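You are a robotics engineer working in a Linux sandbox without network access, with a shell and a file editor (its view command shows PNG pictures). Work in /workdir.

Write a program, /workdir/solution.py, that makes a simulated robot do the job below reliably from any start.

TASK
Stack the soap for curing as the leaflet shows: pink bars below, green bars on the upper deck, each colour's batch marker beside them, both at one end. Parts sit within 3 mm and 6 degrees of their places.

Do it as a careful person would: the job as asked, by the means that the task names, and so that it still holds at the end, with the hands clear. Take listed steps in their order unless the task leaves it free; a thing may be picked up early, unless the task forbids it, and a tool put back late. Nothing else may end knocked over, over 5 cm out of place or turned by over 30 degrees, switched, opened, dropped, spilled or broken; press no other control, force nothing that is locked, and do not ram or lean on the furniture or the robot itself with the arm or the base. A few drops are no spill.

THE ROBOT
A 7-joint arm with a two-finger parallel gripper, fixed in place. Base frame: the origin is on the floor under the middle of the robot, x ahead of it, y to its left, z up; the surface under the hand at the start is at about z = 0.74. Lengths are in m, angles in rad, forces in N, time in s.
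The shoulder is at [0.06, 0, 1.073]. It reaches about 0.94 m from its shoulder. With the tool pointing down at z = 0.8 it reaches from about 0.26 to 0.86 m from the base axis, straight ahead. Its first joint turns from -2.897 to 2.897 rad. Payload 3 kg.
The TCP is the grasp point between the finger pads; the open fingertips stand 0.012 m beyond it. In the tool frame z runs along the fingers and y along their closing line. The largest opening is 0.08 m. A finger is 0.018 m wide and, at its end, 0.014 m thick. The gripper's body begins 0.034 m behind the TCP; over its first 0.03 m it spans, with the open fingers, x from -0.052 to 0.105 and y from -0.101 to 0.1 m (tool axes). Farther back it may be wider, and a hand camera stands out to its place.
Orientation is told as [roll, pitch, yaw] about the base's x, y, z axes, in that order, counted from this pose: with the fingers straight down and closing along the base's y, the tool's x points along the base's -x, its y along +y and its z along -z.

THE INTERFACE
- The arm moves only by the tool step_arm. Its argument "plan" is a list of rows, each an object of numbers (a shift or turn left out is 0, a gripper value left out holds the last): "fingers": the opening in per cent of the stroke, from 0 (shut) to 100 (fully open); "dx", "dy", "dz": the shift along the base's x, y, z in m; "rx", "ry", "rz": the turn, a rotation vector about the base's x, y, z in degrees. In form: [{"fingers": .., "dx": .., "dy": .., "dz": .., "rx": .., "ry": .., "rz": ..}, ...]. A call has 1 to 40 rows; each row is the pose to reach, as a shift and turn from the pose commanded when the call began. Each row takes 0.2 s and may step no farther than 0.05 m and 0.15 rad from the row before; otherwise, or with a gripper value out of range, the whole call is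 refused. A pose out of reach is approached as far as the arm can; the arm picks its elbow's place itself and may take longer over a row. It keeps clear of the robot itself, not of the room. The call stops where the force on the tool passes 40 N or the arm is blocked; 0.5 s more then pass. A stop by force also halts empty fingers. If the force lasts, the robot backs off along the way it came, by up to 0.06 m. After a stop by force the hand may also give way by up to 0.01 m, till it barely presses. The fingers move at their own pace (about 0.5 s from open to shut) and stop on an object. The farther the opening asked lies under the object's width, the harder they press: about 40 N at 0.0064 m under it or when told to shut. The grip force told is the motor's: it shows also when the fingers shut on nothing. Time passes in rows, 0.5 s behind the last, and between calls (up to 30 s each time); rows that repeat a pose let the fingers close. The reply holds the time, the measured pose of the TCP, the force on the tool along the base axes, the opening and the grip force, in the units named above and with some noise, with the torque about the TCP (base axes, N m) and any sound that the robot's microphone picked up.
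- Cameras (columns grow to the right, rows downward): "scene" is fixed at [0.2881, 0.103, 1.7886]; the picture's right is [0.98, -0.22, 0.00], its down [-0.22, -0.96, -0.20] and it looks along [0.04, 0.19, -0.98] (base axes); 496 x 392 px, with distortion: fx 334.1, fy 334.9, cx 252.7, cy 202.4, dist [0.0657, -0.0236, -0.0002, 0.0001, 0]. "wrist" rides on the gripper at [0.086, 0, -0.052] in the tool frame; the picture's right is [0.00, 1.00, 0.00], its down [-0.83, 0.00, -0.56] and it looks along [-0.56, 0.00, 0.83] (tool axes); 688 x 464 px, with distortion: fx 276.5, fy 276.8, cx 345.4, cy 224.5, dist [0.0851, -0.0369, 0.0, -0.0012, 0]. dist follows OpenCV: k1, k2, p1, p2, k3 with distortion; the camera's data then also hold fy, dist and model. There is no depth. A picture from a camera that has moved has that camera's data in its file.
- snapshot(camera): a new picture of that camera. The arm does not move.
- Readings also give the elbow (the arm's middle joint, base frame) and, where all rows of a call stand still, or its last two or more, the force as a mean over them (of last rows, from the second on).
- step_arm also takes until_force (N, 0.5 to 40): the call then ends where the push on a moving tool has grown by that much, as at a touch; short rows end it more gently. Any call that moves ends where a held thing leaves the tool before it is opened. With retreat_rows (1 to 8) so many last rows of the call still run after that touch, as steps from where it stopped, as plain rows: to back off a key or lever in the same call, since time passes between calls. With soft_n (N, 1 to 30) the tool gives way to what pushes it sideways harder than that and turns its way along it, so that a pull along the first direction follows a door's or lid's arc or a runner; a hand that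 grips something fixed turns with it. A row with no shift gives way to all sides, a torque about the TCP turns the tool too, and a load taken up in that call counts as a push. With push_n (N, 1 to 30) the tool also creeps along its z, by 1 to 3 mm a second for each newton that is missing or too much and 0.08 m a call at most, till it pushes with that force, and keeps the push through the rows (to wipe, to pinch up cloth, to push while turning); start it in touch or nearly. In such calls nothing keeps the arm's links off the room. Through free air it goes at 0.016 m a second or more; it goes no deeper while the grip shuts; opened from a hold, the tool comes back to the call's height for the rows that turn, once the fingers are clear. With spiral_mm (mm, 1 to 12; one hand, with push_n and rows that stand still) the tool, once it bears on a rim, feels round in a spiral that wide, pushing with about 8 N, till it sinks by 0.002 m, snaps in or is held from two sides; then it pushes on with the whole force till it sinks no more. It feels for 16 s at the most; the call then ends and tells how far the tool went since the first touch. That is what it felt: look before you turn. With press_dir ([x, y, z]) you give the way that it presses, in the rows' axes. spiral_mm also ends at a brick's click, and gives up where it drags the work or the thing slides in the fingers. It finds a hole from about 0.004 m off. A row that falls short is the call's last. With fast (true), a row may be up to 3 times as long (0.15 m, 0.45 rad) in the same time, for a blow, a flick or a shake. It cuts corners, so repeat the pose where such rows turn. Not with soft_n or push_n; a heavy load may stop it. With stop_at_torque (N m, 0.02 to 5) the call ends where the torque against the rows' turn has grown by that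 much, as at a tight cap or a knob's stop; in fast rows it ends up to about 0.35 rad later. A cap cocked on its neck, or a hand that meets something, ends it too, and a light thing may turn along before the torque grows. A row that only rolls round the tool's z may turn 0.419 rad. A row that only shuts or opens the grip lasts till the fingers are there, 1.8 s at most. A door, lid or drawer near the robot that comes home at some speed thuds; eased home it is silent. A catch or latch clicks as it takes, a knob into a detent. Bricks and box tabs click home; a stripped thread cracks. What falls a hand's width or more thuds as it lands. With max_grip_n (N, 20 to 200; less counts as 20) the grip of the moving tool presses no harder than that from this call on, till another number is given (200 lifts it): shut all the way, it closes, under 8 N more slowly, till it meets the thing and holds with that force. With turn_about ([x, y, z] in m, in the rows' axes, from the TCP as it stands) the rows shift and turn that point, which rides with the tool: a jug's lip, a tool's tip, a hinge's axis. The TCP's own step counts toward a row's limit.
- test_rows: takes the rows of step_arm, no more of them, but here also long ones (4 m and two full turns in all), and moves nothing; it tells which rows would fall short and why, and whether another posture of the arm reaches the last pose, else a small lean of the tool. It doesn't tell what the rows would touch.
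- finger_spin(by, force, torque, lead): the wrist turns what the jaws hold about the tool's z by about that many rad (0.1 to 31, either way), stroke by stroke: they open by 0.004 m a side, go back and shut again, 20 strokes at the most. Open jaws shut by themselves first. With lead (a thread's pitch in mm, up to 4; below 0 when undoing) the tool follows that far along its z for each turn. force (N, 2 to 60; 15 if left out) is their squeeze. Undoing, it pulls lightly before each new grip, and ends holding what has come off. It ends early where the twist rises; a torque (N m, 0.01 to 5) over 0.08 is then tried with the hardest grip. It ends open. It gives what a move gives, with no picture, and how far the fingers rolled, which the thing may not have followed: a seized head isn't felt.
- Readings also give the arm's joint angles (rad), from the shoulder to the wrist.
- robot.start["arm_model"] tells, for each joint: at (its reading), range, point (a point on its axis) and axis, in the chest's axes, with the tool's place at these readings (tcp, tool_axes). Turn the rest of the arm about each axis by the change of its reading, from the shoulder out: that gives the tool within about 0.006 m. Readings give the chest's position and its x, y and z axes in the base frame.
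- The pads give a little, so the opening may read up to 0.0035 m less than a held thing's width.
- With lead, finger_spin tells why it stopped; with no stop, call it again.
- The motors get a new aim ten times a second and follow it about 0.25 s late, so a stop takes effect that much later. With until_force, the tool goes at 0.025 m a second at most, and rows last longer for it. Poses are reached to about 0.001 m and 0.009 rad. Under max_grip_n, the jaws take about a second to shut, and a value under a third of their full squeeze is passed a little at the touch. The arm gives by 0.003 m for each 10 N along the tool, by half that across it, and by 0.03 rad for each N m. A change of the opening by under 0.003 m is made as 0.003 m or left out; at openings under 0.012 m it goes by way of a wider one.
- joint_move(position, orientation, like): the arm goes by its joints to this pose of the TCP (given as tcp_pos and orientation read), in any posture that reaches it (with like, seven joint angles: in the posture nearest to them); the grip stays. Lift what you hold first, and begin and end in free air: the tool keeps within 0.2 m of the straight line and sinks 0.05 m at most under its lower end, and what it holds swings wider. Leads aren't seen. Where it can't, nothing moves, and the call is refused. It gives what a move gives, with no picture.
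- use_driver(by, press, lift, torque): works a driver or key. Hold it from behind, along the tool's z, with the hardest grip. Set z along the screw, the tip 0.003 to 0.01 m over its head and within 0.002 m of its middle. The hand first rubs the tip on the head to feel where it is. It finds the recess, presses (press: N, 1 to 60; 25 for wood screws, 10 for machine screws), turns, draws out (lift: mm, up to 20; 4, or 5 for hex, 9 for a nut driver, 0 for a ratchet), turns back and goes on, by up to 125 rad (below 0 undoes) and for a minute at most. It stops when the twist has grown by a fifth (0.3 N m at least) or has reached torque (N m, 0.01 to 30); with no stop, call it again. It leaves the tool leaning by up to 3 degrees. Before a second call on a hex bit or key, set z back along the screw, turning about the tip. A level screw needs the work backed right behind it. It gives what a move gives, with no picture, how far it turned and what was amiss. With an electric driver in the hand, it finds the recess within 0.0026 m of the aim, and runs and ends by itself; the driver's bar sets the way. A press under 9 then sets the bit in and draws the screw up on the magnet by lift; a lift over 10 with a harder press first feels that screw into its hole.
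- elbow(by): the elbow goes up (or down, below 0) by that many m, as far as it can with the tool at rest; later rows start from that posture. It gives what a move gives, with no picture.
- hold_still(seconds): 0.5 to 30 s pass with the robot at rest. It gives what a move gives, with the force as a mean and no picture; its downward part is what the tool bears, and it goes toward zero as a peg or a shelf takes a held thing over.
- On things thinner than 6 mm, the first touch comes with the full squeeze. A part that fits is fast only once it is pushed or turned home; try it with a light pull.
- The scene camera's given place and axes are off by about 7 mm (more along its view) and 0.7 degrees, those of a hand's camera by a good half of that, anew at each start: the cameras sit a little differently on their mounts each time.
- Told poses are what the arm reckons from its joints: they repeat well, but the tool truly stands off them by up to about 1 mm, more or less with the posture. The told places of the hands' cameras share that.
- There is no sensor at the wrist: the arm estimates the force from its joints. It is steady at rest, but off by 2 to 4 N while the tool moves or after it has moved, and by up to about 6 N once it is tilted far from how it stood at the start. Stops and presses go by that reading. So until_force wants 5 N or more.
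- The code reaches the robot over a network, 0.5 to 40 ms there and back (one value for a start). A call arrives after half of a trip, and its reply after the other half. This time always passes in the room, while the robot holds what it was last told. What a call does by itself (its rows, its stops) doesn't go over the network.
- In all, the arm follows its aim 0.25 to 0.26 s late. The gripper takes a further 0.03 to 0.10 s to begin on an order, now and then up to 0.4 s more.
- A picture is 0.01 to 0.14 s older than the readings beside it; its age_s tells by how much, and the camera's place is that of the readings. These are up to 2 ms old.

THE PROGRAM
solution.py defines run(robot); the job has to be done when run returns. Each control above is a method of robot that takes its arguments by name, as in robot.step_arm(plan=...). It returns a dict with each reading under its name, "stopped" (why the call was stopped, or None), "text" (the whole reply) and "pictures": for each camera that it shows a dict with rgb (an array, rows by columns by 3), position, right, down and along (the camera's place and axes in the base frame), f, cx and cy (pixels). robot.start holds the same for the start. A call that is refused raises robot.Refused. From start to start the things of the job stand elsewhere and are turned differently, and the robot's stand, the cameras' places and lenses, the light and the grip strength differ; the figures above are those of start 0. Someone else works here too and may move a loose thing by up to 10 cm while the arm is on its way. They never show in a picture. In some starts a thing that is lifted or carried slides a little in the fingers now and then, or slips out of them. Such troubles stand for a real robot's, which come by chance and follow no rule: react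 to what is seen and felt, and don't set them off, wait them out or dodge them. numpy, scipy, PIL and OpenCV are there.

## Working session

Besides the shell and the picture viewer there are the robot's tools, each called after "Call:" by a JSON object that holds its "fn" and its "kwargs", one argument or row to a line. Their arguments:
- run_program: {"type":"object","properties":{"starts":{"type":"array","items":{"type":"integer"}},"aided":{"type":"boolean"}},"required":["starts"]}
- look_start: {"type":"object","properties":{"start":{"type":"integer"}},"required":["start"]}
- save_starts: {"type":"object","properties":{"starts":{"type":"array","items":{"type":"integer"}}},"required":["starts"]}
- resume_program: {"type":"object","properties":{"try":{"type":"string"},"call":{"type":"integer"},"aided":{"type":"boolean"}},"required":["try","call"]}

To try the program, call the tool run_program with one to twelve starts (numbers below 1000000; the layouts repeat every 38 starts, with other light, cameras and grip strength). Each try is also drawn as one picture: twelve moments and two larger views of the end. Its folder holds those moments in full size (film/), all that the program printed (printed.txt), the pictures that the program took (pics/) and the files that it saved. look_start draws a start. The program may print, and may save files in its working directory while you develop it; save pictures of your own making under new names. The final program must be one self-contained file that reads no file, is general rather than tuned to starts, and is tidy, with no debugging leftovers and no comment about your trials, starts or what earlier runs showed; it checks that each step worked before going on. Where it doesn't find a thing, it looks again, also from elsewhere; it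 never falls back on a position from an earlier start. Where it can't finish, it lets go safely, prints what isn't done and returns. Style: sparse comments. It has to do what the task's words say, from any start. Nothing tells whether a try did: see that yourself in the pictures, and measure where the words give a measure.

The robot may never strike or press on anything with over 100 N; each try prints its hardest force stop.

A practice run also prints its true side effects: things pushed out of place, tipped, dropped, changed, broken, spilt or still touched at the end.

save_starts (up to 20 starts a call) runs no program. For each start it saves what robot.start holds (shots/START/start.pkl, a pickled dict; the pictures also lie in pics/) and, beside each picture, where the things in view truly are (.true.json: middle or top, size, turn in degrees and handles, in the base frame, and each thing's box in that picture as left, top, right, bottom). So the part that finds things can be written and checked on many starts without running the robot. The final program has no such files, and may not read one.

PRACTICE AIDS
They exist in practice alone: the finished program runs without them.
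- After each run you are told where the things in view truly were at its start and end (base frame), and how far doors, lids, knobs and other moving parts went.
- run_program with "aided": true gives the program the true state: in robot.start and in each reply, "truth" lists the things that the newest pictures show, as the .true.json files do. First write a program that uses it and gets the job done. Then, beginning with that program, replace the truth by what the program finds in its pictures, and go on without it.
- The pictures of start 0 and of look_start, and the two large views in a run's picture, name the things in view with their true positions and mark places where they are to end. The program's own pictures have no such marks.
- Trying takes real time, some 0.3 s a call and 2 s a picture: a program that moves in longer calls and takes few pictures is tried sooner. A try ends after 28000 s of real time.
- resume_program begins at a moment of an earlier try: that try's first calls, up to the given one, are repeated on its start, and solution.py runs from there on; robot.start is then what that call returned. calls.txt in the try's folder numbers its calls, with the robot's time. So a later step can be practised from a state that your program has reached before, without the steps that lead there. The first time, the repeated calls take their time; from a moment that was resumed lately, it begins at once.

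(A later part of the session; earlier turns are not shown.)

```bash
cd /workdir; cat src/c_arm.py src/e_order.py
```

```text
# ---------------------------------------------------------------- the arm

FOLDED = 0.517
OUT_OF_REACH = "out of reach"


def read_pose(reply):
    T = shift(*reply["tcp_pos"])
    T[:3, :3] = Rotation.from_euler("xyz", reply["orientation"]).as_matrix()
    return T @ DOWN


class Kinematics:
    def __init__(self, start):
        model = start["arm_model"]
        chest = np.array(start["chest position"])
        self.at, self.range = np.array(model["at"]), np.array(model["range"])
        self.points = np.array(model["point"]) + chest
        self.axes = np.array(model["axis"]) / norm(model["axis"])[:, None]
        self.shoulder = self.points[0]
        self.tool = read_pose(start)
        wrist = apply(inv(self.tool), self.points[5])
        self.wrist_back, self.wrist_aside = -wrist[2], norm(wrist[:2])
        self.length = norm(self.points[3] - self.shoulder) + norm(self.points[5] - self.points[3])

    def slack(self, tools):
        """By how much the arm would be short of straight at each tool pose."""
        to = tools[..., :3, 3] - self.wrist_back * tools[..., :3, 2] - self.shoulder
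        along = (to * tools[..., :3, 2]).sum(-1)
        return self.length - np.hypot(along, np.sqrt((to ** 2).sum(-1) - along ** 2) - self.wrist_aside)

    def forward(self, q):
        R, t, points, axes = np.eye(3), np.zeros(3), [], []
        for point, axis, angle in zip(self.points, self.axes, q - self.at):
            points.append(R @ point + t)
            axes.append(R @ axis)
            R = R @ cv2.Rodrigues(axis * angle)[0]
            t = points[-1] - R @ point
        T = shift(*t)
        T[:3, :3] = R
        return T @ self.tool, np.array(points), np.array(axes)

    def split(self, T):
        """The tool's yaw, unwrapped to suit the last joint's range, and its lean in the yawed frame."""
        R = T @ DOWN
        w = Rotation.from_matrix(R[:3, :3]).as_quat()
        yaw = 2 * np.arctan2(w[2], w[3])
        middle = self.bearing(T) - self.range[6].mean()
        return middle + wrap(yaw - middle), rotvec(turn(z=-yaw) @ R)

    def bearing(self, T):
        return np.arctan2(T[1, 3] - self.shoulder[1], T[0, 3] - self.shoulder[0])

    def solve(self, T):
        """Joint places and axes of an elbow-up posture for a tool pose, or None where it is out of comfortable reach."""
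        if not 0.001 < self.slack(T) < FOLDED:
            return None
        bearing = self.bearing(T)
        q = np.array([bearing, 0.3, 0, 1.9, 0, 0.9, bearing - self.split(T)[0]])
        low = np.maximum(self.range[:, 0] + 0.12, (-9, -9, -1.0, 0.55, -2.2, -9, -9))
        high = np.minimum(self.range[:, 1] - (0.12, 0.12, 0.12, -0.2, 0.12, 0.2, 0.12), (9, 9, 1.0, 9, 2.2, 9, 9))
        ease = np.array([1, 1, 0.1, 1, 1, 1, 1])
        for _ in range(30):
            now, points, axes = self.forward(q)
            error = np.r_[T[:3, 3] - now[:3, 3], 0.3 * cv2.Rodrigues(T[:3, :3] @ now[:3, :3].T)[0][:, 0]]
            if norm(error) < 7e-4:
                return points, axes
            J, weights = np.c_[np.cross(axes, now[:3, 3] - points), 0.3 * axes].T, ease
            for _ in range(2):
                move = weights * J.T.dot(np.linalg.solve(J * weights @ J.T + 1e-4 * np.eye(6), error))
                weights = ease * ~((q <= low) & (move < 0) | (q >= high) & (move > 0))
            q = np.clip(q + move / max(1, abs(move).max() / 0.5), low, high)
        return None

    def blend(self, A, B, shares):
        """The tool's turns at shares of the way from A to B, going round the way that the last joint allows."""
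        (yaw_a, lean_a), (yaw_b, lean_b) = self.split(A), self.split(B)
        return [turn(z=yaw_a + k * (yaw_b - yaw_a)) @ turn(*(lean_a + k * (lean_b - lean_a))) @ DOWN for k in shares]

    def sweep(self, A, B):
        (yaw_a, lean_a), (yaw_b, lean_b) = self.split(A), self.split(B)
        return np.hypot(yaw_b - yaw_a, norm(lean_b - lean_a))

    def between(self, A, B, stride=0.045, angle=0.13, least=1):
        """Poses from A (left out) to B."""
        way = B[:3, 3] - A[:3, 3]
        n = max(least, int(np.ceil(max(norm(way) / stride, self.sweep(A, B) / angle))))
        shares = np.arange(1, n + 1) / n
        return [shift(*(A[:3, 3] + k * way)) @ R for k, R in zip(shares, self.blend(A, B, shares))]


class Arm:
    def __init__(self, robot):
        self.robot = robot
        self.kinematics = Kinematics(robot.start)
        self.reply = robot.start
        self.aim = self.T

    @property
    def T(self):
        return read_pose(self.reply)

    @property
    def width(self):
        return self.reply["width"]

    @property
    def wound(self):
        return abs(self.reply["joint angles"][2]) > 1.3

    def follow(self, poses, opening=None, **options):
        """Runs through the poses, one to a row. Returns why the arm stopped early, or None."""
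        for k in range(0, len(poses), 20):
            part, rows = poses[k:k + 20], []
            for T in part:
                values = np.r_[T[:3, 3] - self.aim[:3, 3], rotvec(T @ inv(self.aim)) / DEG]
                rows.append(dict(zip(("dx", "dy", "dz", "rx", "ry", "rz"), map(float, values))))
                if opening is not None:
                    rows[-1]["fingers"] = float(np.clip(opening / 0.0008, 0, 100))
            try:
                self.reply = self.robot.step_arm(plan=rows, **options)
            except self.robot.Refused as refusal:
                return str(refusal)
            # The commanded pose isn't told: it is tracked from the rows and, in free air, pulled toward the readings.
            error = inv(part[-1]) @ self.T
            distance, angle = apart(part[-1], self.T)
            if self.reply["stopped"] or distance > 0.008 or angle > 0.05:
                self.aim = self.T
                return self.reply["stopped"] or OUT_OF_REACH
            pull = 0 if options else 1 if distance > 0.002 or angle > 0.02 else 0.25
            self.aim = part[-1] @ step(pull * np.r_[error[:3, 3], rotvec(error)])
            if "leant on" in self.reply["text"]:
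                return "the arm leant on something"
        return None

    def lift_elbow(self):
        posture = self.kinematics.solve(self.T)
        if posture and norm(posture[0][3] - self.reply["elbow"]) > 0.03:
            with suppress(self.robot.Refused):
                self.reply = self.robot.elbow(by=0.2)

    def take_posture(self, joints):
        with suppress(self.robot.Refused):
            self.reply = self.robot.joint_move(position=self.reply["tcp_pos"], orientation=self.reply["orientation"], like=joints.tolist())
        self.aim = self.T

    def move(self, *goals, stride=0.045, rest=0, **options):
        poses = [self.aim]
        for goal in goals:
            poses += self.kinematics.between(poses[-1], goal, stride)
        return self.follow(poses[1:] + poses[-1:] * rest, **options)

    def grip(self, opening):
        aim = self.aim
        self.follow([aim], opening)
        self.aim = aim


# ---------------------------------------------------------------- choosing the next move

def first(options):
    return next(filter(None, options), None)


class Planner:
    def __init__(self, things, table, kinematics):
        self.things, self.table, self.kinematics, self.barred = things, table, kinematics, []
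        self.base, self.deck = (next(t for t in things if t.kind == kind) for kind in ("base", "deck"))

        def level(rack, colour):
            # Every other slot comes first: without neighbours, a bar can be held farther down.
            return ([Place(rack, shift(HOLE_X, 0, -PEG), PEG, wants=("marker", colour))]
                    + [Place(rack, shift(x, 0, -SLOT_DEPTH), SLOT_DEPTH, wants=("bar", colour)) for x in SLOTS[[5, 3, 1, 4, 2, 0]]])

        posts = [Place(self.base, shift(x, y, -PEG), PEG, ALL_ROUND, ("post", "brown"))
                 for y in (HOLE_Y, -HOLE_Y) for x in (-HOLE_X, HOLE_X)]
        top = Place(self.base, shift(z=POST_BODY + DECK_HEIGHT), PEG, wants=("deck", "wood"))
        self.steps = [level(self.base, "pink"), posts, [top], level(self.deck, "green")]

    def missing(self):
        """The places that are still empty, step by step."""
        return [[p for p in places if not any(t.place is p for t in self.things)] for places in self.steps]

    def space(self, world, *without):
        return Space([t for t in world if t not in without], self.table, self.kinematics, self.barred)

    def direct(self, world, thing, places, limit=np.inf):
        return self.space(world, thing).move(thing, places, limit)

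    def parking(self, thing, stance):
        """Places where a thing can wait in one of its resting poses: spare holes, or the roomiest spots on the table."""
        if thing.kind in ("marker", "post") and stance == 0 and not thing.awry:
            racks = [self.deck] * ((thing.colour == "green") == self.deck.done) + [self.base] * (thing.colour == "pink")
            holes = [(t, hole) for t in racks for hole in HOLES]
            holes += [(t, (x, 0, HOLDER_HEIGHT)) for t in self.things if t.kind == "holder" for x in (-0.048, 0, 0.048)]
            places = [Place(t, shift(x, y, z - PEG), PEG, ALL_ROUND) for t, (x, y, z) in holes if t.upright]
            return [p for p in places if all(t.distance(p.point[None] + (0, 0, 0.025)) > 0.01 for t in self.things)]
        return self.spots(thing, [RESTS[thing.kind][stance][0] @ turn(z=a) for a in (0, np.pi)[:1 + bool(stance)]])

    def spots(self, thing, rests):
        others, local = [t for t in self.things if t is not thing], level_grid((0, 0), 0.4, 0, 0.02).reshape(-1, 3)
        points, cloud = apply(self.table.T, local), np.vstack([t.cloud for t in others])
        room = np.min([t.distance(points + (0, 0, 0.01)) for t in others], 0).clip(0, 0.11)
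        room -= 0.3 * np.maximum(0, abs(norm(points[:, :2] - self.kinematics.shoulder[:2]) - 0.52) - 0.14)
        room = np.minimum(room, self.table.margin(points) - 0.02)
        places = []
        while room.max() > 0.03 and len(places) < 12:
            k = room.argmax()
            place = Place(self.table, shift(*local[k]), 0, range(0, 360, 45), cost=1.5 * ramp(room[k], 0.1, 0.03))
            room[norm(points - points[k]) < 0.05] = 0
            near = cloud[norm(cloud - points[k]) < thing.shape.radius + 0.06]
            place.poses = [T @ S for T in place.poses for S in rests if thing.at(self.table.T @ T @ S).distance(near).min(initial=1) > 0.012]
            places += [place] if place.poses else []
        return places

    def park(self, world, thing, suits, stances=None, holding=None):
        """The cheapest move to a waiting place, in the handiest resting pose, at which the thing passes a test, or None."""
        space = self.space(world, thing)
        for stance in range(stances or (1 if thing.upright else len(RESTS[thing.kind]))):
            places = self.parking(thing, stance)
            for _ in range(12):
                move = space.move(thing, places, holding=holding)
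                if move is None:
                    break
                if onward := suits(thing.at(move.goal), stance):
                    return move if onward is True else move._replace(then=onward)
                move.place.cost += 2
                move.place.poses = [T for T in move.place.poses if apart(T, move.pose)[1] > 0.8]
        return None

    def start(self, world, thing, places, stances=None):
        """The first move of bringing a thing to one of the places, if need be by way of stops in ever handier resting poses."""
        move, rest = self.direct(world, thing, places), [t for t in world if t is not thing]
        if move or stances == 0:
            return move
        return self.park(world, thing, lambda t, stance: self.start(rest, t, places, stance), stances)

    def push(self, world, thing):
        space = self.space(world, thing)
        return None if thing.upright or space.can_take(thing) else space.push(thing)

    def covered(self, thing):
        return self.deck.done and thing.done and thing.colour in ("pink", "brown")

    def make_way(self, thing, start, undo=False, wanted=None):
        """A move that takes away something that keeps `start`, a function of the world, from finding a move.

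        With `undo`, that may be a thing that is in its place already. `wanted` is the thing that it is all for.
        """
        loose = [t for t in self.things if t.kind in ("bar", "marker", "post") and t not in (thing, wanted)
                 and (not t.done or undo and not self.covered(t))]
        world = [t for t in self.things if t not in loose]
        move, blockers = start(world), []
        if move is None:
            return None
        for t in sorted(loose, key=lambda t: (not t.done, -norm(t.centre - thing.centre))):
            other = move if self.space(world + [t], thing).allows(move) else start(world + [t])
            if other:
                move, world = other, world + [t]
            else:
                blockers.append(t)

        def out_of_way(t, _):
            return bool(self.space(world + [t], thing).allows(move))

        return (first(self.park(self.things, t, out_of_way) for t in blockers)
                or first(self.make_way(t, lambda world: self.park(world, t, out_of_way), undo, thing) for t in blockers if not wanted))

    def retrieve(self, thing, places):
        """A move toward setting up a thing that has fallen over: in its place if that is due, else anywhere."""
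        due = [p for p in places if p.wants == thing.sort][:4 if thing.kind == "post" else 1]
        spare = self.parking(thing, 0)
        for place in spare:
            place.cost += 3

        starts = [lambda world: self.start(world, thing, due + spare), lambda world: self.push(world, thing)]
        return first(start(self.things) for start in starts) or first(self.make_way(thing, start, undo) for undo in (False, True) for start in starts)

    def look_ahead(self):
        """A move that saves a green thing from ending out of reach beside the finished rack."""
        deck = self.deck.at(self.base.T @ self.steps[2][0].poses[0])
        future = [deck] + [Thing("post", "brown", self.base.T @ p.poses[0]) for p in self.steps[1]]
        future += [t for t in self.things if t.kind not in ("post", "deck")]

        def easy(thing, world):
            place, limit = (self.steps[3][3], 3.8) if thing.kind == "bar" else (self.steps[3][0], 7)
            return self.direct(world, thing, [Place(deck, place.poses[0], place.depth)], limit) is not None

        while gone := [t for t in future if t.colour == "green" and easy(t, future)]:
            future = [t for t in future if t not in gone]
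        for thing in [t for t in future if t.colour == "green"]:
            def start(world):
                return self.park(world, thing, lambda t, _: easy(t, [other for other in future if other is not thing]))

            if move := start(self.things) or self.make_way(thing, start):
                return move
        return None

    def aside(self, held, grasp):
        """A move that puts the held thing down: in a resting pose, or else as it hangs and from as low as the hand can go."""
        if move := self.park(self.things, held, lambda *_: True, len(RESTS[held.kind]), grasp):
            return move
        hanging, held.awry = shift(*-held.centre[:2], -held.cloud[:, 2].min()) @ held.T, True
        for z in (0, 0.01, 0.02, 0.035):
            if move := self.space(self.things, held).move(held, self.spots(held, [shift(z=z) @ hanging]), holding=grasp):
                return move
        raise Failure(f"there is no room for putting down the {held}")

    def next_move(self, held, grasp):
        number, places = next((k, places) for k, places in enumerate(self.missing()) if places)
        if held:
            goals = [p for p in places if p.wants == held.sort and not held.awry][:1]
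            return self.space(self.things, held).move(held, goals, holding=grasp) or self.aside(held, grasp)
        for thing in self.things:
            if thing.strayed and not thing.upright and (move := self.retrieve(thing, places)):
                return move
        if number in (1, 2) and (move := self.look_ahead()):
            return move
        errands = [(place, [t for t in self.things if t.sort == place.wants and not t.done])
                   for k, place in enumerate(places) if place.wants not in [p.wants for p in places[:k]]]
        for place, things in errands:
            move, limit = None, np.inf
            for thing in things:
                carry = 2 * norm(thing.centre - place.point)
                if better := self.direct(self.things, thing, [place], limit - carry):
                    move, limit = better, better.cost + carry
            if move:
                return move
        pairs = [(thing, place) for place, things in errands[::-1] for thing in things]
        move = (first(self.start(self.things, thing, [place]) for thing, place in pairs)
                or first(self.make_way(thing, lambda world: self.start(world, thing, [place])) for thing, place in pairs)
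                or first(self.retrieve(thing, places) for thing, _ in pairs if not thing.upright))
        if move:
            return move
        raise Failure(f"there is no room or reach for moving the {errands[0][1][0]}")
```

```bash
cd /workdir; cat src/d_plan.py
```

```text
# ---------------------------------------------------------------- clearance, grasps and routes

AMPLE, TIGHT, RUN_UP = 0.025, 0.004, 0.003
ALL_ROUND = range(0, 360, 30)
CORNERS = np.array(list(itertools.product((0, 1), repeat=3)))
FINGERTIPS = box_points(hand_boxes(0)[:10], 0.02)
HAND_CORE = np.array([(*p, 1) for spans in hand_boxes(0)[10:] + (0.007, -0.007)
                      for p in itertools.product(*(np.linspace(a, b, 2 + int((b - a) / 0.03)) for a, b in spans[:2]), spans[2, 1:])])


def box_gaps(points, boxes):
    near = points[((points > boxes[..., 0].min(0) - AMPLE) & (points < boxes[..., 1].max(0) + AMPLE)).all(1)]
    outside = np.maximum(np.maximum(boxes[:, None, :, 0] - near, near - boxes[:, None, :, 1]), 0)
    return np.sqrt((outside ** 2).sum(-1).min(1, initial=AMPLE ** 2))


# The tool's pose in the thing's frame and the room that the thing takes between the fingers, before and after they shut.
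Grasp = namedtuple("Grasp", "before span after width cost")


class Place:
    """Where a thing can stand: equally good poses on a support, into which it sinks by `depth`."""

    def __init__(self, support, pose, depth, yaws=(0, 180), wants=None, cost=0.0):
        self.support, self.depth, self.wants, self.cost = support, depth, wants, cost
        self.poses = [pose @ turn(z=a * DEG) for a in yaws]

    @property
    def point(self):
        return (self.support.T @ self.poses[0])[:3, 3]


class Move(namedtuple("Move", "cost thing grasp place pose then", defaults=[None])):
    """A thing is taken and put down; `then` is its next move, if this one only leads up to that."""

    @property
    def goal(self):
        return self.place.support.T @ self.pose


class Push(namedtuple("Push", "thing tool way")):
    """The shut fingers push a thing along a level way, from a tool pose given in its frame."""

    @property
    def goal(self):
        return shift(*self.way) @ self.thing.T


def cheapest(costs):
    return np.argsort(costs)[:np.isfinite(costs).sum()]


def grasps(kind):
    """All ways of holding a kind of thing. A standing marker may be met askew: fingers on its faces straighten it."""
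    sides, all_round, square, ways = (90, -90), range(-180, 180, 15), [(0, 0)], []
    if kind == "bar":
        for y, z in itertools.product(either(0, 0.012, 0.024, 0.035), (0.007, 0.020, 0.033, 0.0455, 0.0585)):
            shallow = min(0.044 - abs(y), z, 0.0655 - z) < 0.015
            ways.append((shift(0, y, z), sides, all_round, square, 0.026, 1.2 * shallow))
        ways += [(shift(x, y, 0.033) @ turn(y=90 * DEG), sides, all_round, square, 0.066, 0.5)
                 for x in (-0.005, 0.005) for y in (0, -0.02, 0.02, -0.032, 0.032)]
    elif kind == "marker":
        leaning, lying = either(0, 10, *range(20, 71, 5)), either(*range(40, 76, 5), 95)
        for y, z in [(0, 0.038)] + [(y, 0.043) for y in either(0, 0.011, 0.019)]:
            askew = list(itertools.product(either(0, 15, 30, 42) if abs(y) < 0.015 else either(0, 15), either(0, 16, 28)))
            ways.append((shift(0, y, z), sides, leaning, askew, 0.012, 40 * abs(y) + 60 * (z - 0.034)))
        for x, z in itertools.product(either(0, 0.008), (0.034, 0.040, 0.046)):
            askew = list(itertools.product(either(0, 10), either(0, 10)))
            ways.append((shift(x, 0, z), (0, 180), leaning, askew, 0.044, 80 * abs(x) + 60 * (z - 0.034)))
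        for x, z in itertools.product(either(0.006, 0.009), (0.027, 0.034, 0.040, 0.046)):
            ways.append((shift(x, 0, z), (0, 180), lying, square, 0.044, 80 * abs(x) + 60 * abs(z - 0.040)))
        ways += [(shift(s * 0.009, 0, 0.0255) @ turn(y=s * 90 * DEG), sides, either(0, 15, 30), square, 0.051, 2) for s in (-1, 1)]
    elif kind == "post":
        ways += [(turn(z=a * DEG) @ shift(x, 0, z), (0,), range(-90, 91, 15), square, 0.018, 100 * abs(x) + 30 * (0.095 - z))
                 for x in either(0, 0.008) for z in (0.095, 0.078, 0.061) for a in ALL_ROUND]
    else:
        ways += [(shift(0, y, -0.0042), sides, (0,), square, 0.017, 100 * abs(y)) for y in either(0, 0.005)]
        ways += [(shift(0, 0, -0.002), sides, either(10, 20), square, 0.017, 1)]
    found = []
    for T, yaws, pitches, askew, width, cost in ways:
        for yaw, pitch in itertools.product(yaws, pitches):
            across, down = T @ turn(z=yaw * DEG), DOWN @ turn(y=pitch * DEG)
            if box_gaps(apply(inv(across @ down), SHAPES[kind].cloud[::3]), hand_boxes(width)[10:]).min() > 0.006:
                for twist, roll in askew:
                    before = across @ turn(z=twist * DEG) @ turn(x=roll * DEG) @ down
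                    span = 2 * abs(apply(inv(before), SHAPES[kind].solids[0].corners)[:, 1]).max() if twist or roll else width
                    extra = (0.5 + abs(twist) / 20) * bool(twist) + (roll / 11) ** 2
                    found.append(Grasp(before, span, across @ down, width, cost + extra))
    if kind == "post":
        # Either end can become the top.
        found += [g._replace(before=shift(z=2 * PEG + POST_BODY) @ turn(x=np.pi) @ g.before) for g in found]
    return found


GRASPS = {kind: grasps(kind) for kind in ("bar", "marker", "post", "deck")}
SQUARE = {kind: [np.array(v) for v in zip(*((g.before, g.width) for g in ways if g.span == g.width))] for kind, ways in GRASPS.items()}


class Space:
    """The free room among things, above the table and before the wall behind it."""

    def __init__(self, things, table, kinematics, barred=()):
        self.things, self.clouds = things, [t.cloud for t in things]
        self.bounds = np.array([(c.min(0), c.max(0)) for c in self.clouds]).reshape(-1, 2, 3)
        self.table, self.kinematics, self.barred = table, kinematics, barred
        self.rated = {}
        self.relief, cloud = np.full((200, 200), TABLE + 0.007), np.vstack(self.clouds)
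        np.maximum.at(self.relief, self.cells(cloud), cloud[:, 2])

    def cells(self, points):
        index = ((points - self.table.T[:3, 3]) / 0.008 + 100).astype(int).clip(0, 199)
        return index[..., 0], index[..., 1]

    def near(self, points, reach):
        low, high = points.min(0) - reach, points.max(0) + reach
        met = ((self.bounds[:, 0] < high) & (self.bounds[:, 1] > low)).all(1)
        cloud = np.vstack([c for c, m in zip(self.clouds, met) if m] + [np.zeros(3)])
        return cloud[cloud[:, 2] > low[2]]

    def gaps(self, T, boxes, floor=TABLE):
        corners = apply(T, boxes[:, np.arange(3), CORNERS])
        lowest = corners[..., 2].min(1)
        to_wall = self.table.half[1] + 0.015 - apply(inv(self.table.T), corners)[..., 1].max(1)
        return np.min([box_gaps(apply(inv(T), self.near(corners.reshape(-1, 3), AMPLE)), boxes), lowest - floor, to_wall], 0)

    def reaches(self, T):
        """Whether the arm can take this pose with its forearm and wrist clear."""
        posture = self.kinematics.solve(T)
        if posture is None or any(d < 0.02 and a < 0.25 for d, a in (apart(T, B) for B in self.barred)):
            return False
        joints, axes = posture
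        balls = [(joints[5] - s * axes[4], 0.08) for s in (0, 0.08, 0.16, 0.24, 0.32)] + [(joints[6], 0.07)]
        # The forearm bulges to one side.
        balls += [(joints[5] - s * axes[4] + 0.08 * axes[5], 0.066) for s in (0, 0.06, 0.12, 0.17)]
        return all(p[2] - r > TABLE and (norm(self.near(p[None], r) - p) > r).all() for p, r in balls)

    def room(self, T, width, thing, least=TIGHT):
        """The room left when coming down to a tool pose round a thing, and the opening that leaves most."""
        body, own, room = hand_boxes(0)[10:], thing.cloud[::2], AMPLE
        poses = [backed(T, rise) for rise in (0, 0.015, 0.035, 0.06)]
        for P in poses:
            room = min(room, self.gaps(P, body).min())
            if room < least:
                return room, None
        room = min(room, *(box_gaps(apply(inv(P), own), body).min() + 0.003 for P in poses[:3]))
        options = [(min(extra / 2, *(self.gaps(P, hand_boxes(width + extra)[:10]).min() for P in poses[:3])) + 0.003, width + extra)
                   for extra in (min(0.016, 0.08 - width), 0.010, 0.0045)]
        return min(room, max(options)[0]), max(options)[1]

    def rate(self, T, width, thing):
        """The cost of the narrowness round a tool pose, inf where the hand can't go there, and the opening to use."""
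        key = (np.round(T, 4) + 0).tobytes(), width
        if key not in self.rated:
            room, opening = self.room(T, width, thing)
            fine = room >= TIGHT and self.reaches(T) and self.reaches(backed(T, 0.08))
            self.rated[key] = (max(0, 0.010 - room) / 0.004) ** 2 if fine else np.inf, opening
        return self.rated[key]

    def strain(self, tools, middles):
        """What leaning, stretching, turning the camera away and holding off the middle cost; inf where plainly blocked."""
        lean = np.arccos(np.clip(-tools[..., 2, 2], -1, 1))
        slack = self.kinematics.slack(tools)
        out = tools[..., :2, 3] - self.kinematics.shoulder[:2]
        side = tools[..., :2, 1]
        turned = np.arctan2(-(out * side).sum(-1), out[..., 0] * side[..., 1] - out[..., 1] * side[..., 0])
        cost = (lean / 0.55) ** 2 + ramp(slack, 0.012, 0) + (turned / 3) ** 2 + (norm(tools[..., :2, 3] - middles[..., :2]) / 0.04) ** 2
        fine = (lean < 76 * DEG) & (abs(tools[..., 2, 1]) < 0.6) & (slack > 0.001) & (slack < FOLDED)
        core = (tools[fine, :3] @ HAND_CORE.T).transpose(0, 2, 1)
        fine[fine] = (core[..., 2] > self.relief[self.cells(core)]).all(1)
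        return np.where(fine, cost, np.inf)

    def fits(self, thing, place, pose):
        there = thing.at(place.support.T @ pose)
        return not any(there.overlaps(t) for t in self.things if not t.done and t is not place.support)

    def move(self, thing, places, limit=np.inf, holding=None):
        """The cheapest way of bringing a thing to one of the places, or None."""
        targets = [(place, pose) for place in places for pose in place.poses if self.fits(thing, place, pose)]
        if not targets:
            return None
        standing = thing.upright and thing.T[2, 3] < TABLE + 0.002
        ways, best = [holding] if holding else [g for g in GRASPS[thing.kind] if standing or g.span == g.width], None
        first = np.array([g.cost for g in ways], float)
        if not holding:
            first += self.strain(thing.T @ np.array([g.before for g in ways]), thing.centre)
        goals = np.array([place.support.T @ pose for place, pose in targets])
        middles = (goals @ np.append(thing.shape.centre, 1))[:, :3]
        for i in cheapest(first):
            grasp = ways[i]
            if not first[i] < limit:
                break
            costs = first[i] + self.strain(goals @ grasp.after, middles) + [place.cost for place, _ in targets]
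            if costs.min() < limit and not holding:
                costs += self.rate(thing.T @ grasp.before, grasp.span, thing)[0]
            for k in np.argsort(costs):
                if not costs[k] < limit:
                    break
                cost = costs[k] + self.rate(goals[k] @ grasp.after, grasp.width, thing.at(goals[k]))[0]
                if cost < limit:
                    limit, best = cost - 0.05, Move(cost, thing, grasp, *targets[k])
        return best

    def can_take(self, thing, limit=np.inf):
        tools = thing.T @ SQUARE[thing.kind][0]
        return any(self.rate(tools[i], SQUARE[thing.kind][1][i], thing)[0] < limit for i in cheapest(self.strain(tools, thing.centre))[:60])

    def frees(self, thing, way):
        """Whether a thing can be taken once it has gone a way, and also if it falls short."""
        return all(self.can_take(thing.at(shift(*(k * way)) @ thing.T), 1) for k in (1, 1 - 0.012 / norm(way)))

    def slides(self, thing, ways):
        """How far a thing can slide along each row of ways, which begin at nought; it may graze what it lies against."""
        points = thing.cloud[::len(thing.shape.cloud) // 150] + ways[:, :, None]
        margin = self.table.margin(points).min(-1)
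        free = margin > min(margin[0, 0] - 0.001, 0.02)
        for other in self.things:
            if norm(other.centre - thing.centre) < other.shape.radius + thing.shape.radius + 0.2:
                gap = (abs(apply(inv(other.T), points) - other.shape.centre) - other.shape.half).max(-1).min(-1)
                free &= gap > min(gap[0, 0] - 0.003, 0.002)
        return np.minimum.accumulate(free, 1)

    def sweeps(self, T, way):
        """Whether the shut hand can come down to a tool pose, go along a level way and leave again."""
        end, shut = shift(*way) @ T, hand_boxes(0)
        poses = self.kinematics.between(end, T, 0.012) + [backed(P, rise) for P in (T, end) for rise in (0, 0.02, 0.04, 0.06)]
        gaps = (self.gaps(P, shut) for P in poses)
        return all(g[:10].min() > 0.0015 and g[10:].min() > TIGHT for g in gaps) and all(map(self.reaches, (T, end, backed(T, 0.06))))

    def pushers(self, thing, ahead):
        """Tool poses with the shut fingertips just behind a thing, the handiest first."""
        frame = shift(*thing.centre[:2]) @ turn(z=ahead)
        cloud, tools, costs = apply(inv(frame), thing.cloud), [], []
        for yaw, pitch in itertools.product(ALL_ROUND, either(0, 15, 30, 45)):
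            R = turn(z=yaw * DEG) @ DOWN @ turn(y=pitch * DEG)
            tips = apply(R, FINGERTIPS)
            for aside, z in itertools.product(either(0, 0.006, 0.0115 * (yaw % 180 == 0)), TABLE + np.array([0.003, 0.009, 0.0155, 0.0205, 0.031])):
                T = shift(0, aside - (R @ (0, 0, 0.012, 1))[1], z - tips[:, 2].min()) @ R
                points = apply(T, FINGERTIPS)
                met = cloud[(cloud[:, 2] > z - 0.001) & (abs(cloud[:, 1] - aside) < 0.017)]
                top = met[:, 2].max(initial=0)
                if top > z + 0.002:
                    tools.append(frame @ shift(met[:, 0].min() - points[points[:, 2] < top + 0.002, 0].max() - RUN_UP) @ T)
                    costs.append(0.006 / (top - z) + 50 * abs(aside) + 0.5 * (yaw % 90 > 0))
        tools = np.reshape(tools, (-1, 4, 4))
        tools = tools[cheapest(self.strain(tools, tools[:, :3, 3]) + costs)]
        return list(itertools.islice((T for T in tools if self.sweeps(T, np.zeros(3))), 12))

    def push(self, thing):
        """The handiest way of pushing a lying thing along one of its axes to where it can be taken, or None."""
        long = thing.T[:2, thing.shape.half.argmax()] if thing.kind == "post" else max(thing.T[:2, 1:3].T, key=norm)
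        axes = np.arctan2(long[1], long[0]) + np.arange(4) * np.pi / 2
        angles, lengths = (axes[:, None] + np.arange(-20, 21, 5) * DEG).ravel(), np.arange(0, 0.19, 0.007)
        ways = lengths[:, None] * np.c_[np.cos(angles), np.sin(angles), 0 * angles][:, None]
        costs = np.where(self.slides(thing, ways) & (lengths > 0.02), lengths + 0.1 * abs(wrap(4 * (angles - axes[0])) / 4)[:, None], np.inf)
        tools = [self.pushers(thing, ahead) if np.isfinite(part).any() else [] for ahead, part in zip(axes, np.split(costs, 4))]
        costs[np.repeat([not found for found in tools], 9)] = np.inf
        while np.isfinite(costs).any():
            i, k = np.unravel_index(costs.argmin(), costs.shape)
            costs[norm(ways - ways[i, k]) < 0.015] = np.inf
            if self.frees(thing, ways[i, k]):
                for T in tools[i // 9]:
                    if self.allows(move := Push(thing, inv(thing.T) @ T, ways[i, k])):
                        return move
        return None

    def allows(self, move):
        thing, there = move.thing, move.thing.at(move.goal)
        if isinstance(move, Push):
            return (self.sweeps(thing.T @ move.tool, move.way) and self.slides(thing, np.linspace(0, move.way, 20)[None]).all()
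                    and self.frees(thing, move.way))
        grasp = move.grasp
        return (self.fits(thing, move.place, move.pose) and self.rate(thing.T @ grasp.before, grasp.span, thing)[0] < np.inf
                and self.rate(move.goal @ grasp.after, grasp.width, there)[0] < np.inf and (not move.then or self.allows(move.then)))

    def route(self, A, B, opening, load=None):
        """Rows from A up, across and down to B, for the hand and a load (its shape and its pose in the hand), or None."""
        boxes, between = hand_boxes(opening), self.kinematics.between

        def gap(T, floor=TABLE, sag=0.0):
            hand = self.gaps(T, boxes, floor).min()
            return min(hand, self.gaps(shift(z=-sag) @ T @ load[1], load[0].boxes, floor).min()) if load else hand

        def in_front(T):
            return shift(*(-max(0, (inv(self.table.T) @ T)[1, 3] + 0.03) * self.table.T[:3, 1])) @ T

        def raised(T, height):
            return next(filter(self.reaches, (at_height(T, z) for z in np.arange(height, T[2, 3], -0.025))), T)

        halfway = between(A, B, 9, 9, 2)[0]
        centred = shift(*(apply(self.table.T, (0, -0.08, 0)) - halfway[:3, 3])) @ halfway
        for easing, height in itertools.product((9, 0.1), np.arange(max(A[2, 3], B[2, 3]), 1.25, 0.025)):
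            ends = [raised(T, height) for T in (A, B)]
            gaps = np.array([gap(T, TABLE + 0.06, 0.008) for T in ends])
            if gaps.min() < (0.018 if easing > 1 else 0.003):
                continue
            if not all(gap(T) > 0.0005 for P, Q in zip((A, B), ends) for T in between(P, Q, 0.02)):
                continue

            def clear(T):
                return gap(T, TABLE + 0.06, 0.008) > min(0.018, *(gaps - 0.002 + easing * norm(np.array(ends)[:, :3, 3] - T[:3, 3])))

            for vias in ([], [in_front(A), in_front(B)], [in_front(A), centred, in_front(B)]):
                stops = ends[:1] + [raised(T, height) for T in vias] + ends[1:]
                across = [T for P, Q in zip(stops, stops[1:]) for T in between(P, Q, 0.022, 0.1)]
                if all(clear(T) for T in across) and all(self.reaches(T) for T in across[::2]):
                    stops = [A] + stops + [B]
                    legs = [between(P, Q) for P, Q in zip(stops, stops[1:]) if max(apart(P, Q)) > 2e-4]
                    return [T for leg in legs for T in leg + leg[-1:]]
        return None

    def clear_heights(self, frame, spots, clouds):
        """For each cloud that rides with the tool, the lowest tool height at each spot (whole cells from a level frame)."""
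        cell, half = 0.004, 300
        ground = apply(inv(self.table.T) @ frame, level_grid((0, 0), half * cell, 0, cell).swapaxes(0, 1))
        relief, cloud = np.where(ground[..., 1] > self.table.half[1], 2.0, TABLE), np.vstack(self.clouds)
        np.maximum.at(relief, tuple(np.round(apply(inv(frame), cloud)[:, :2] / cell + half).astype(int).T), cloud[:, 2])
        relief = cv2.dilate(relief, cv2.getStructuringElement(cv2.MORPH_ELLIPSE, (7, 7))).astype(np.float32)
        flat, heights = np.array([len(relief), 1]), []
        for points in clouds:
            points = points[np.argsort(points[:, 2])] @ frame[:3, :3]
            offsets, lowest = np.unique(np.round(points[:, :2] / cell).astype(int) @ flat, return_index=True)
            under = relief.take(((spots + half) @ flat)[:, None] + offsets, mode="clip")
            heights.append((under - points[lowest, 2].astype(np.float32)).max(1))
        return np.array(heights, float)

    def low_route(self, A, B, opening, load):
        """Rows from A to B that keep a load low and away from the table's edges, where a fall does least harm, or None."""
        kinematics, boxes = self.kinematics, hand_boxes(opening)
        sweep = kinematics.sweep(A, B)
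        shares = np.linspace(0, 1, 2 + int(sweep / 0.2))
        turns = np.array(kinematics.blend(A, B, shares))
        frame = shift(*B[:2, 3]) @ turn(z=np.arctan2(B[1, 1], B[0, 1]))
        cells = np.argwhere(np.ones((141, 141))) - 70
        spots = apply(frame, np.c_[0.012 * cells, np.zeros(len(cells))])
        cells, spots = (a[self.table.holds(spots, -0.02)] for a in (cells, spots))
        hand, body = box_points(boxes, 0.012), apply(load[1], load[0].cloud)
        clouds = [np.vstack([apply(R, hand) - (0, 0, 0.018), apply(R, body) - (0, 0, 0.03)]) for R in turns]
        tools = np.repeat(turns[:, None], len(spots), 1)
        tools[..., :3, 3] = spots
        tools[..., 2, 3] = self.clear_heights(frame, 3 * cells, clouds)
        slack = kinematics.slack(tools)
        k, i = np.nonzero((slack > 0.003) & (slack < FOLDED - 0.005))
        if len(k) < 100:
            return None
        nodes, z = np.c_[k, cells[i]], tools[k, i, 2, 3]
        a, b = cKDTree(nodes).query_pairs(1.8, output_type="ndarray").T
        beside = z.copy()
        np.maximum.at(beside, np.r_[a, b], z[np.r_[b, a]])
        fall = (z + beside) / 2 + np.array([apply(R, body)[:, 2].min() for R in turns])[k] - TABLE
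        risk = (1 + (fall / 0.04) ** 2) * (1 + 4 * ramp(self.table.margin(spots)[i] - 0.6 * fall, 0.06, 0))
        lengths = norm((nodes[a] - nodes[b]) * (0.03, 0.012, 0.012)) + abs(z[a] - z[b])
        graph = sparse.coo_matrix((lengths * (risk[a] + risk[b]), (a, b)), (len(z), len(z)))
        ends = [np.r_[n, (inv(frame) @ T)[:2, 3] / 0.012] for n, T in ((0, A), (len(turns) - 1, B))]
        path, last = [norm(nodes - ends[0]).argmin()], norm(nodes - ends[1]).argmin()
        onward = sparse.csgraph.dijkstra(graph, False, last, True)[1]
        while onward[path[-1]] >= 0:
            path.append(onward[path[-1]])
        if norm(nodes[[path[0], path[-1]]] - ends).max() > 0.9:
            return None
        track = np.c_[shares[k], spots[i, :2], z][path[:1] + path + path[-1:]]
        track[:, 3] = ndimage.grey_closing(ndimage.maximum_filter1d(track[:, 3], 3), 11, mode="nearest")
        track[:, :3] = ndimage.gaussian_filter1d(track[:, :3], 1.2, 0, mode="nearest")
        track[[0, -1]] = [(n, *T[:2, 3], max(T[2, 3], track[-n, 3])) for n, T in ((0, A), (1, B))]
        moves = np.diff(track, axis=0)
        times = np.r_[0, np.cumsum(np.maximum(norm(moves[:, 1:]) / 0.03, abs(moves[:, 0]) * sweep / 0.12) + 1e-6)]

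        def poses(count):
            values = np.array([np.interp(np.linspace(0, times[-1], count + 1), times, column) for column in track.T])
            return [shift(*p) @ R for p, R in zip(values[1:].T, kinematics.blend(A, B, values[0]))]

        def gap(T):
            return min(self.gaps(T, boxes).min(), self.gaps(T @ load[1], load[0].boxes).min())

        across, least = poses(int(times[-1]) + 1), min(0.008, gap(A), gap(B)) - 0.003
        up, down = kinematics.between(A, across[0], 0.03), kinematics.between(across[-1], B, 0.03)
        if all(gap(T) > least for T in up + poses(2 * len(across)) + down) and all(self.reaches(T) for T in across):
            return up + across + across[-1:] + down + down[-1:]
        return None
```

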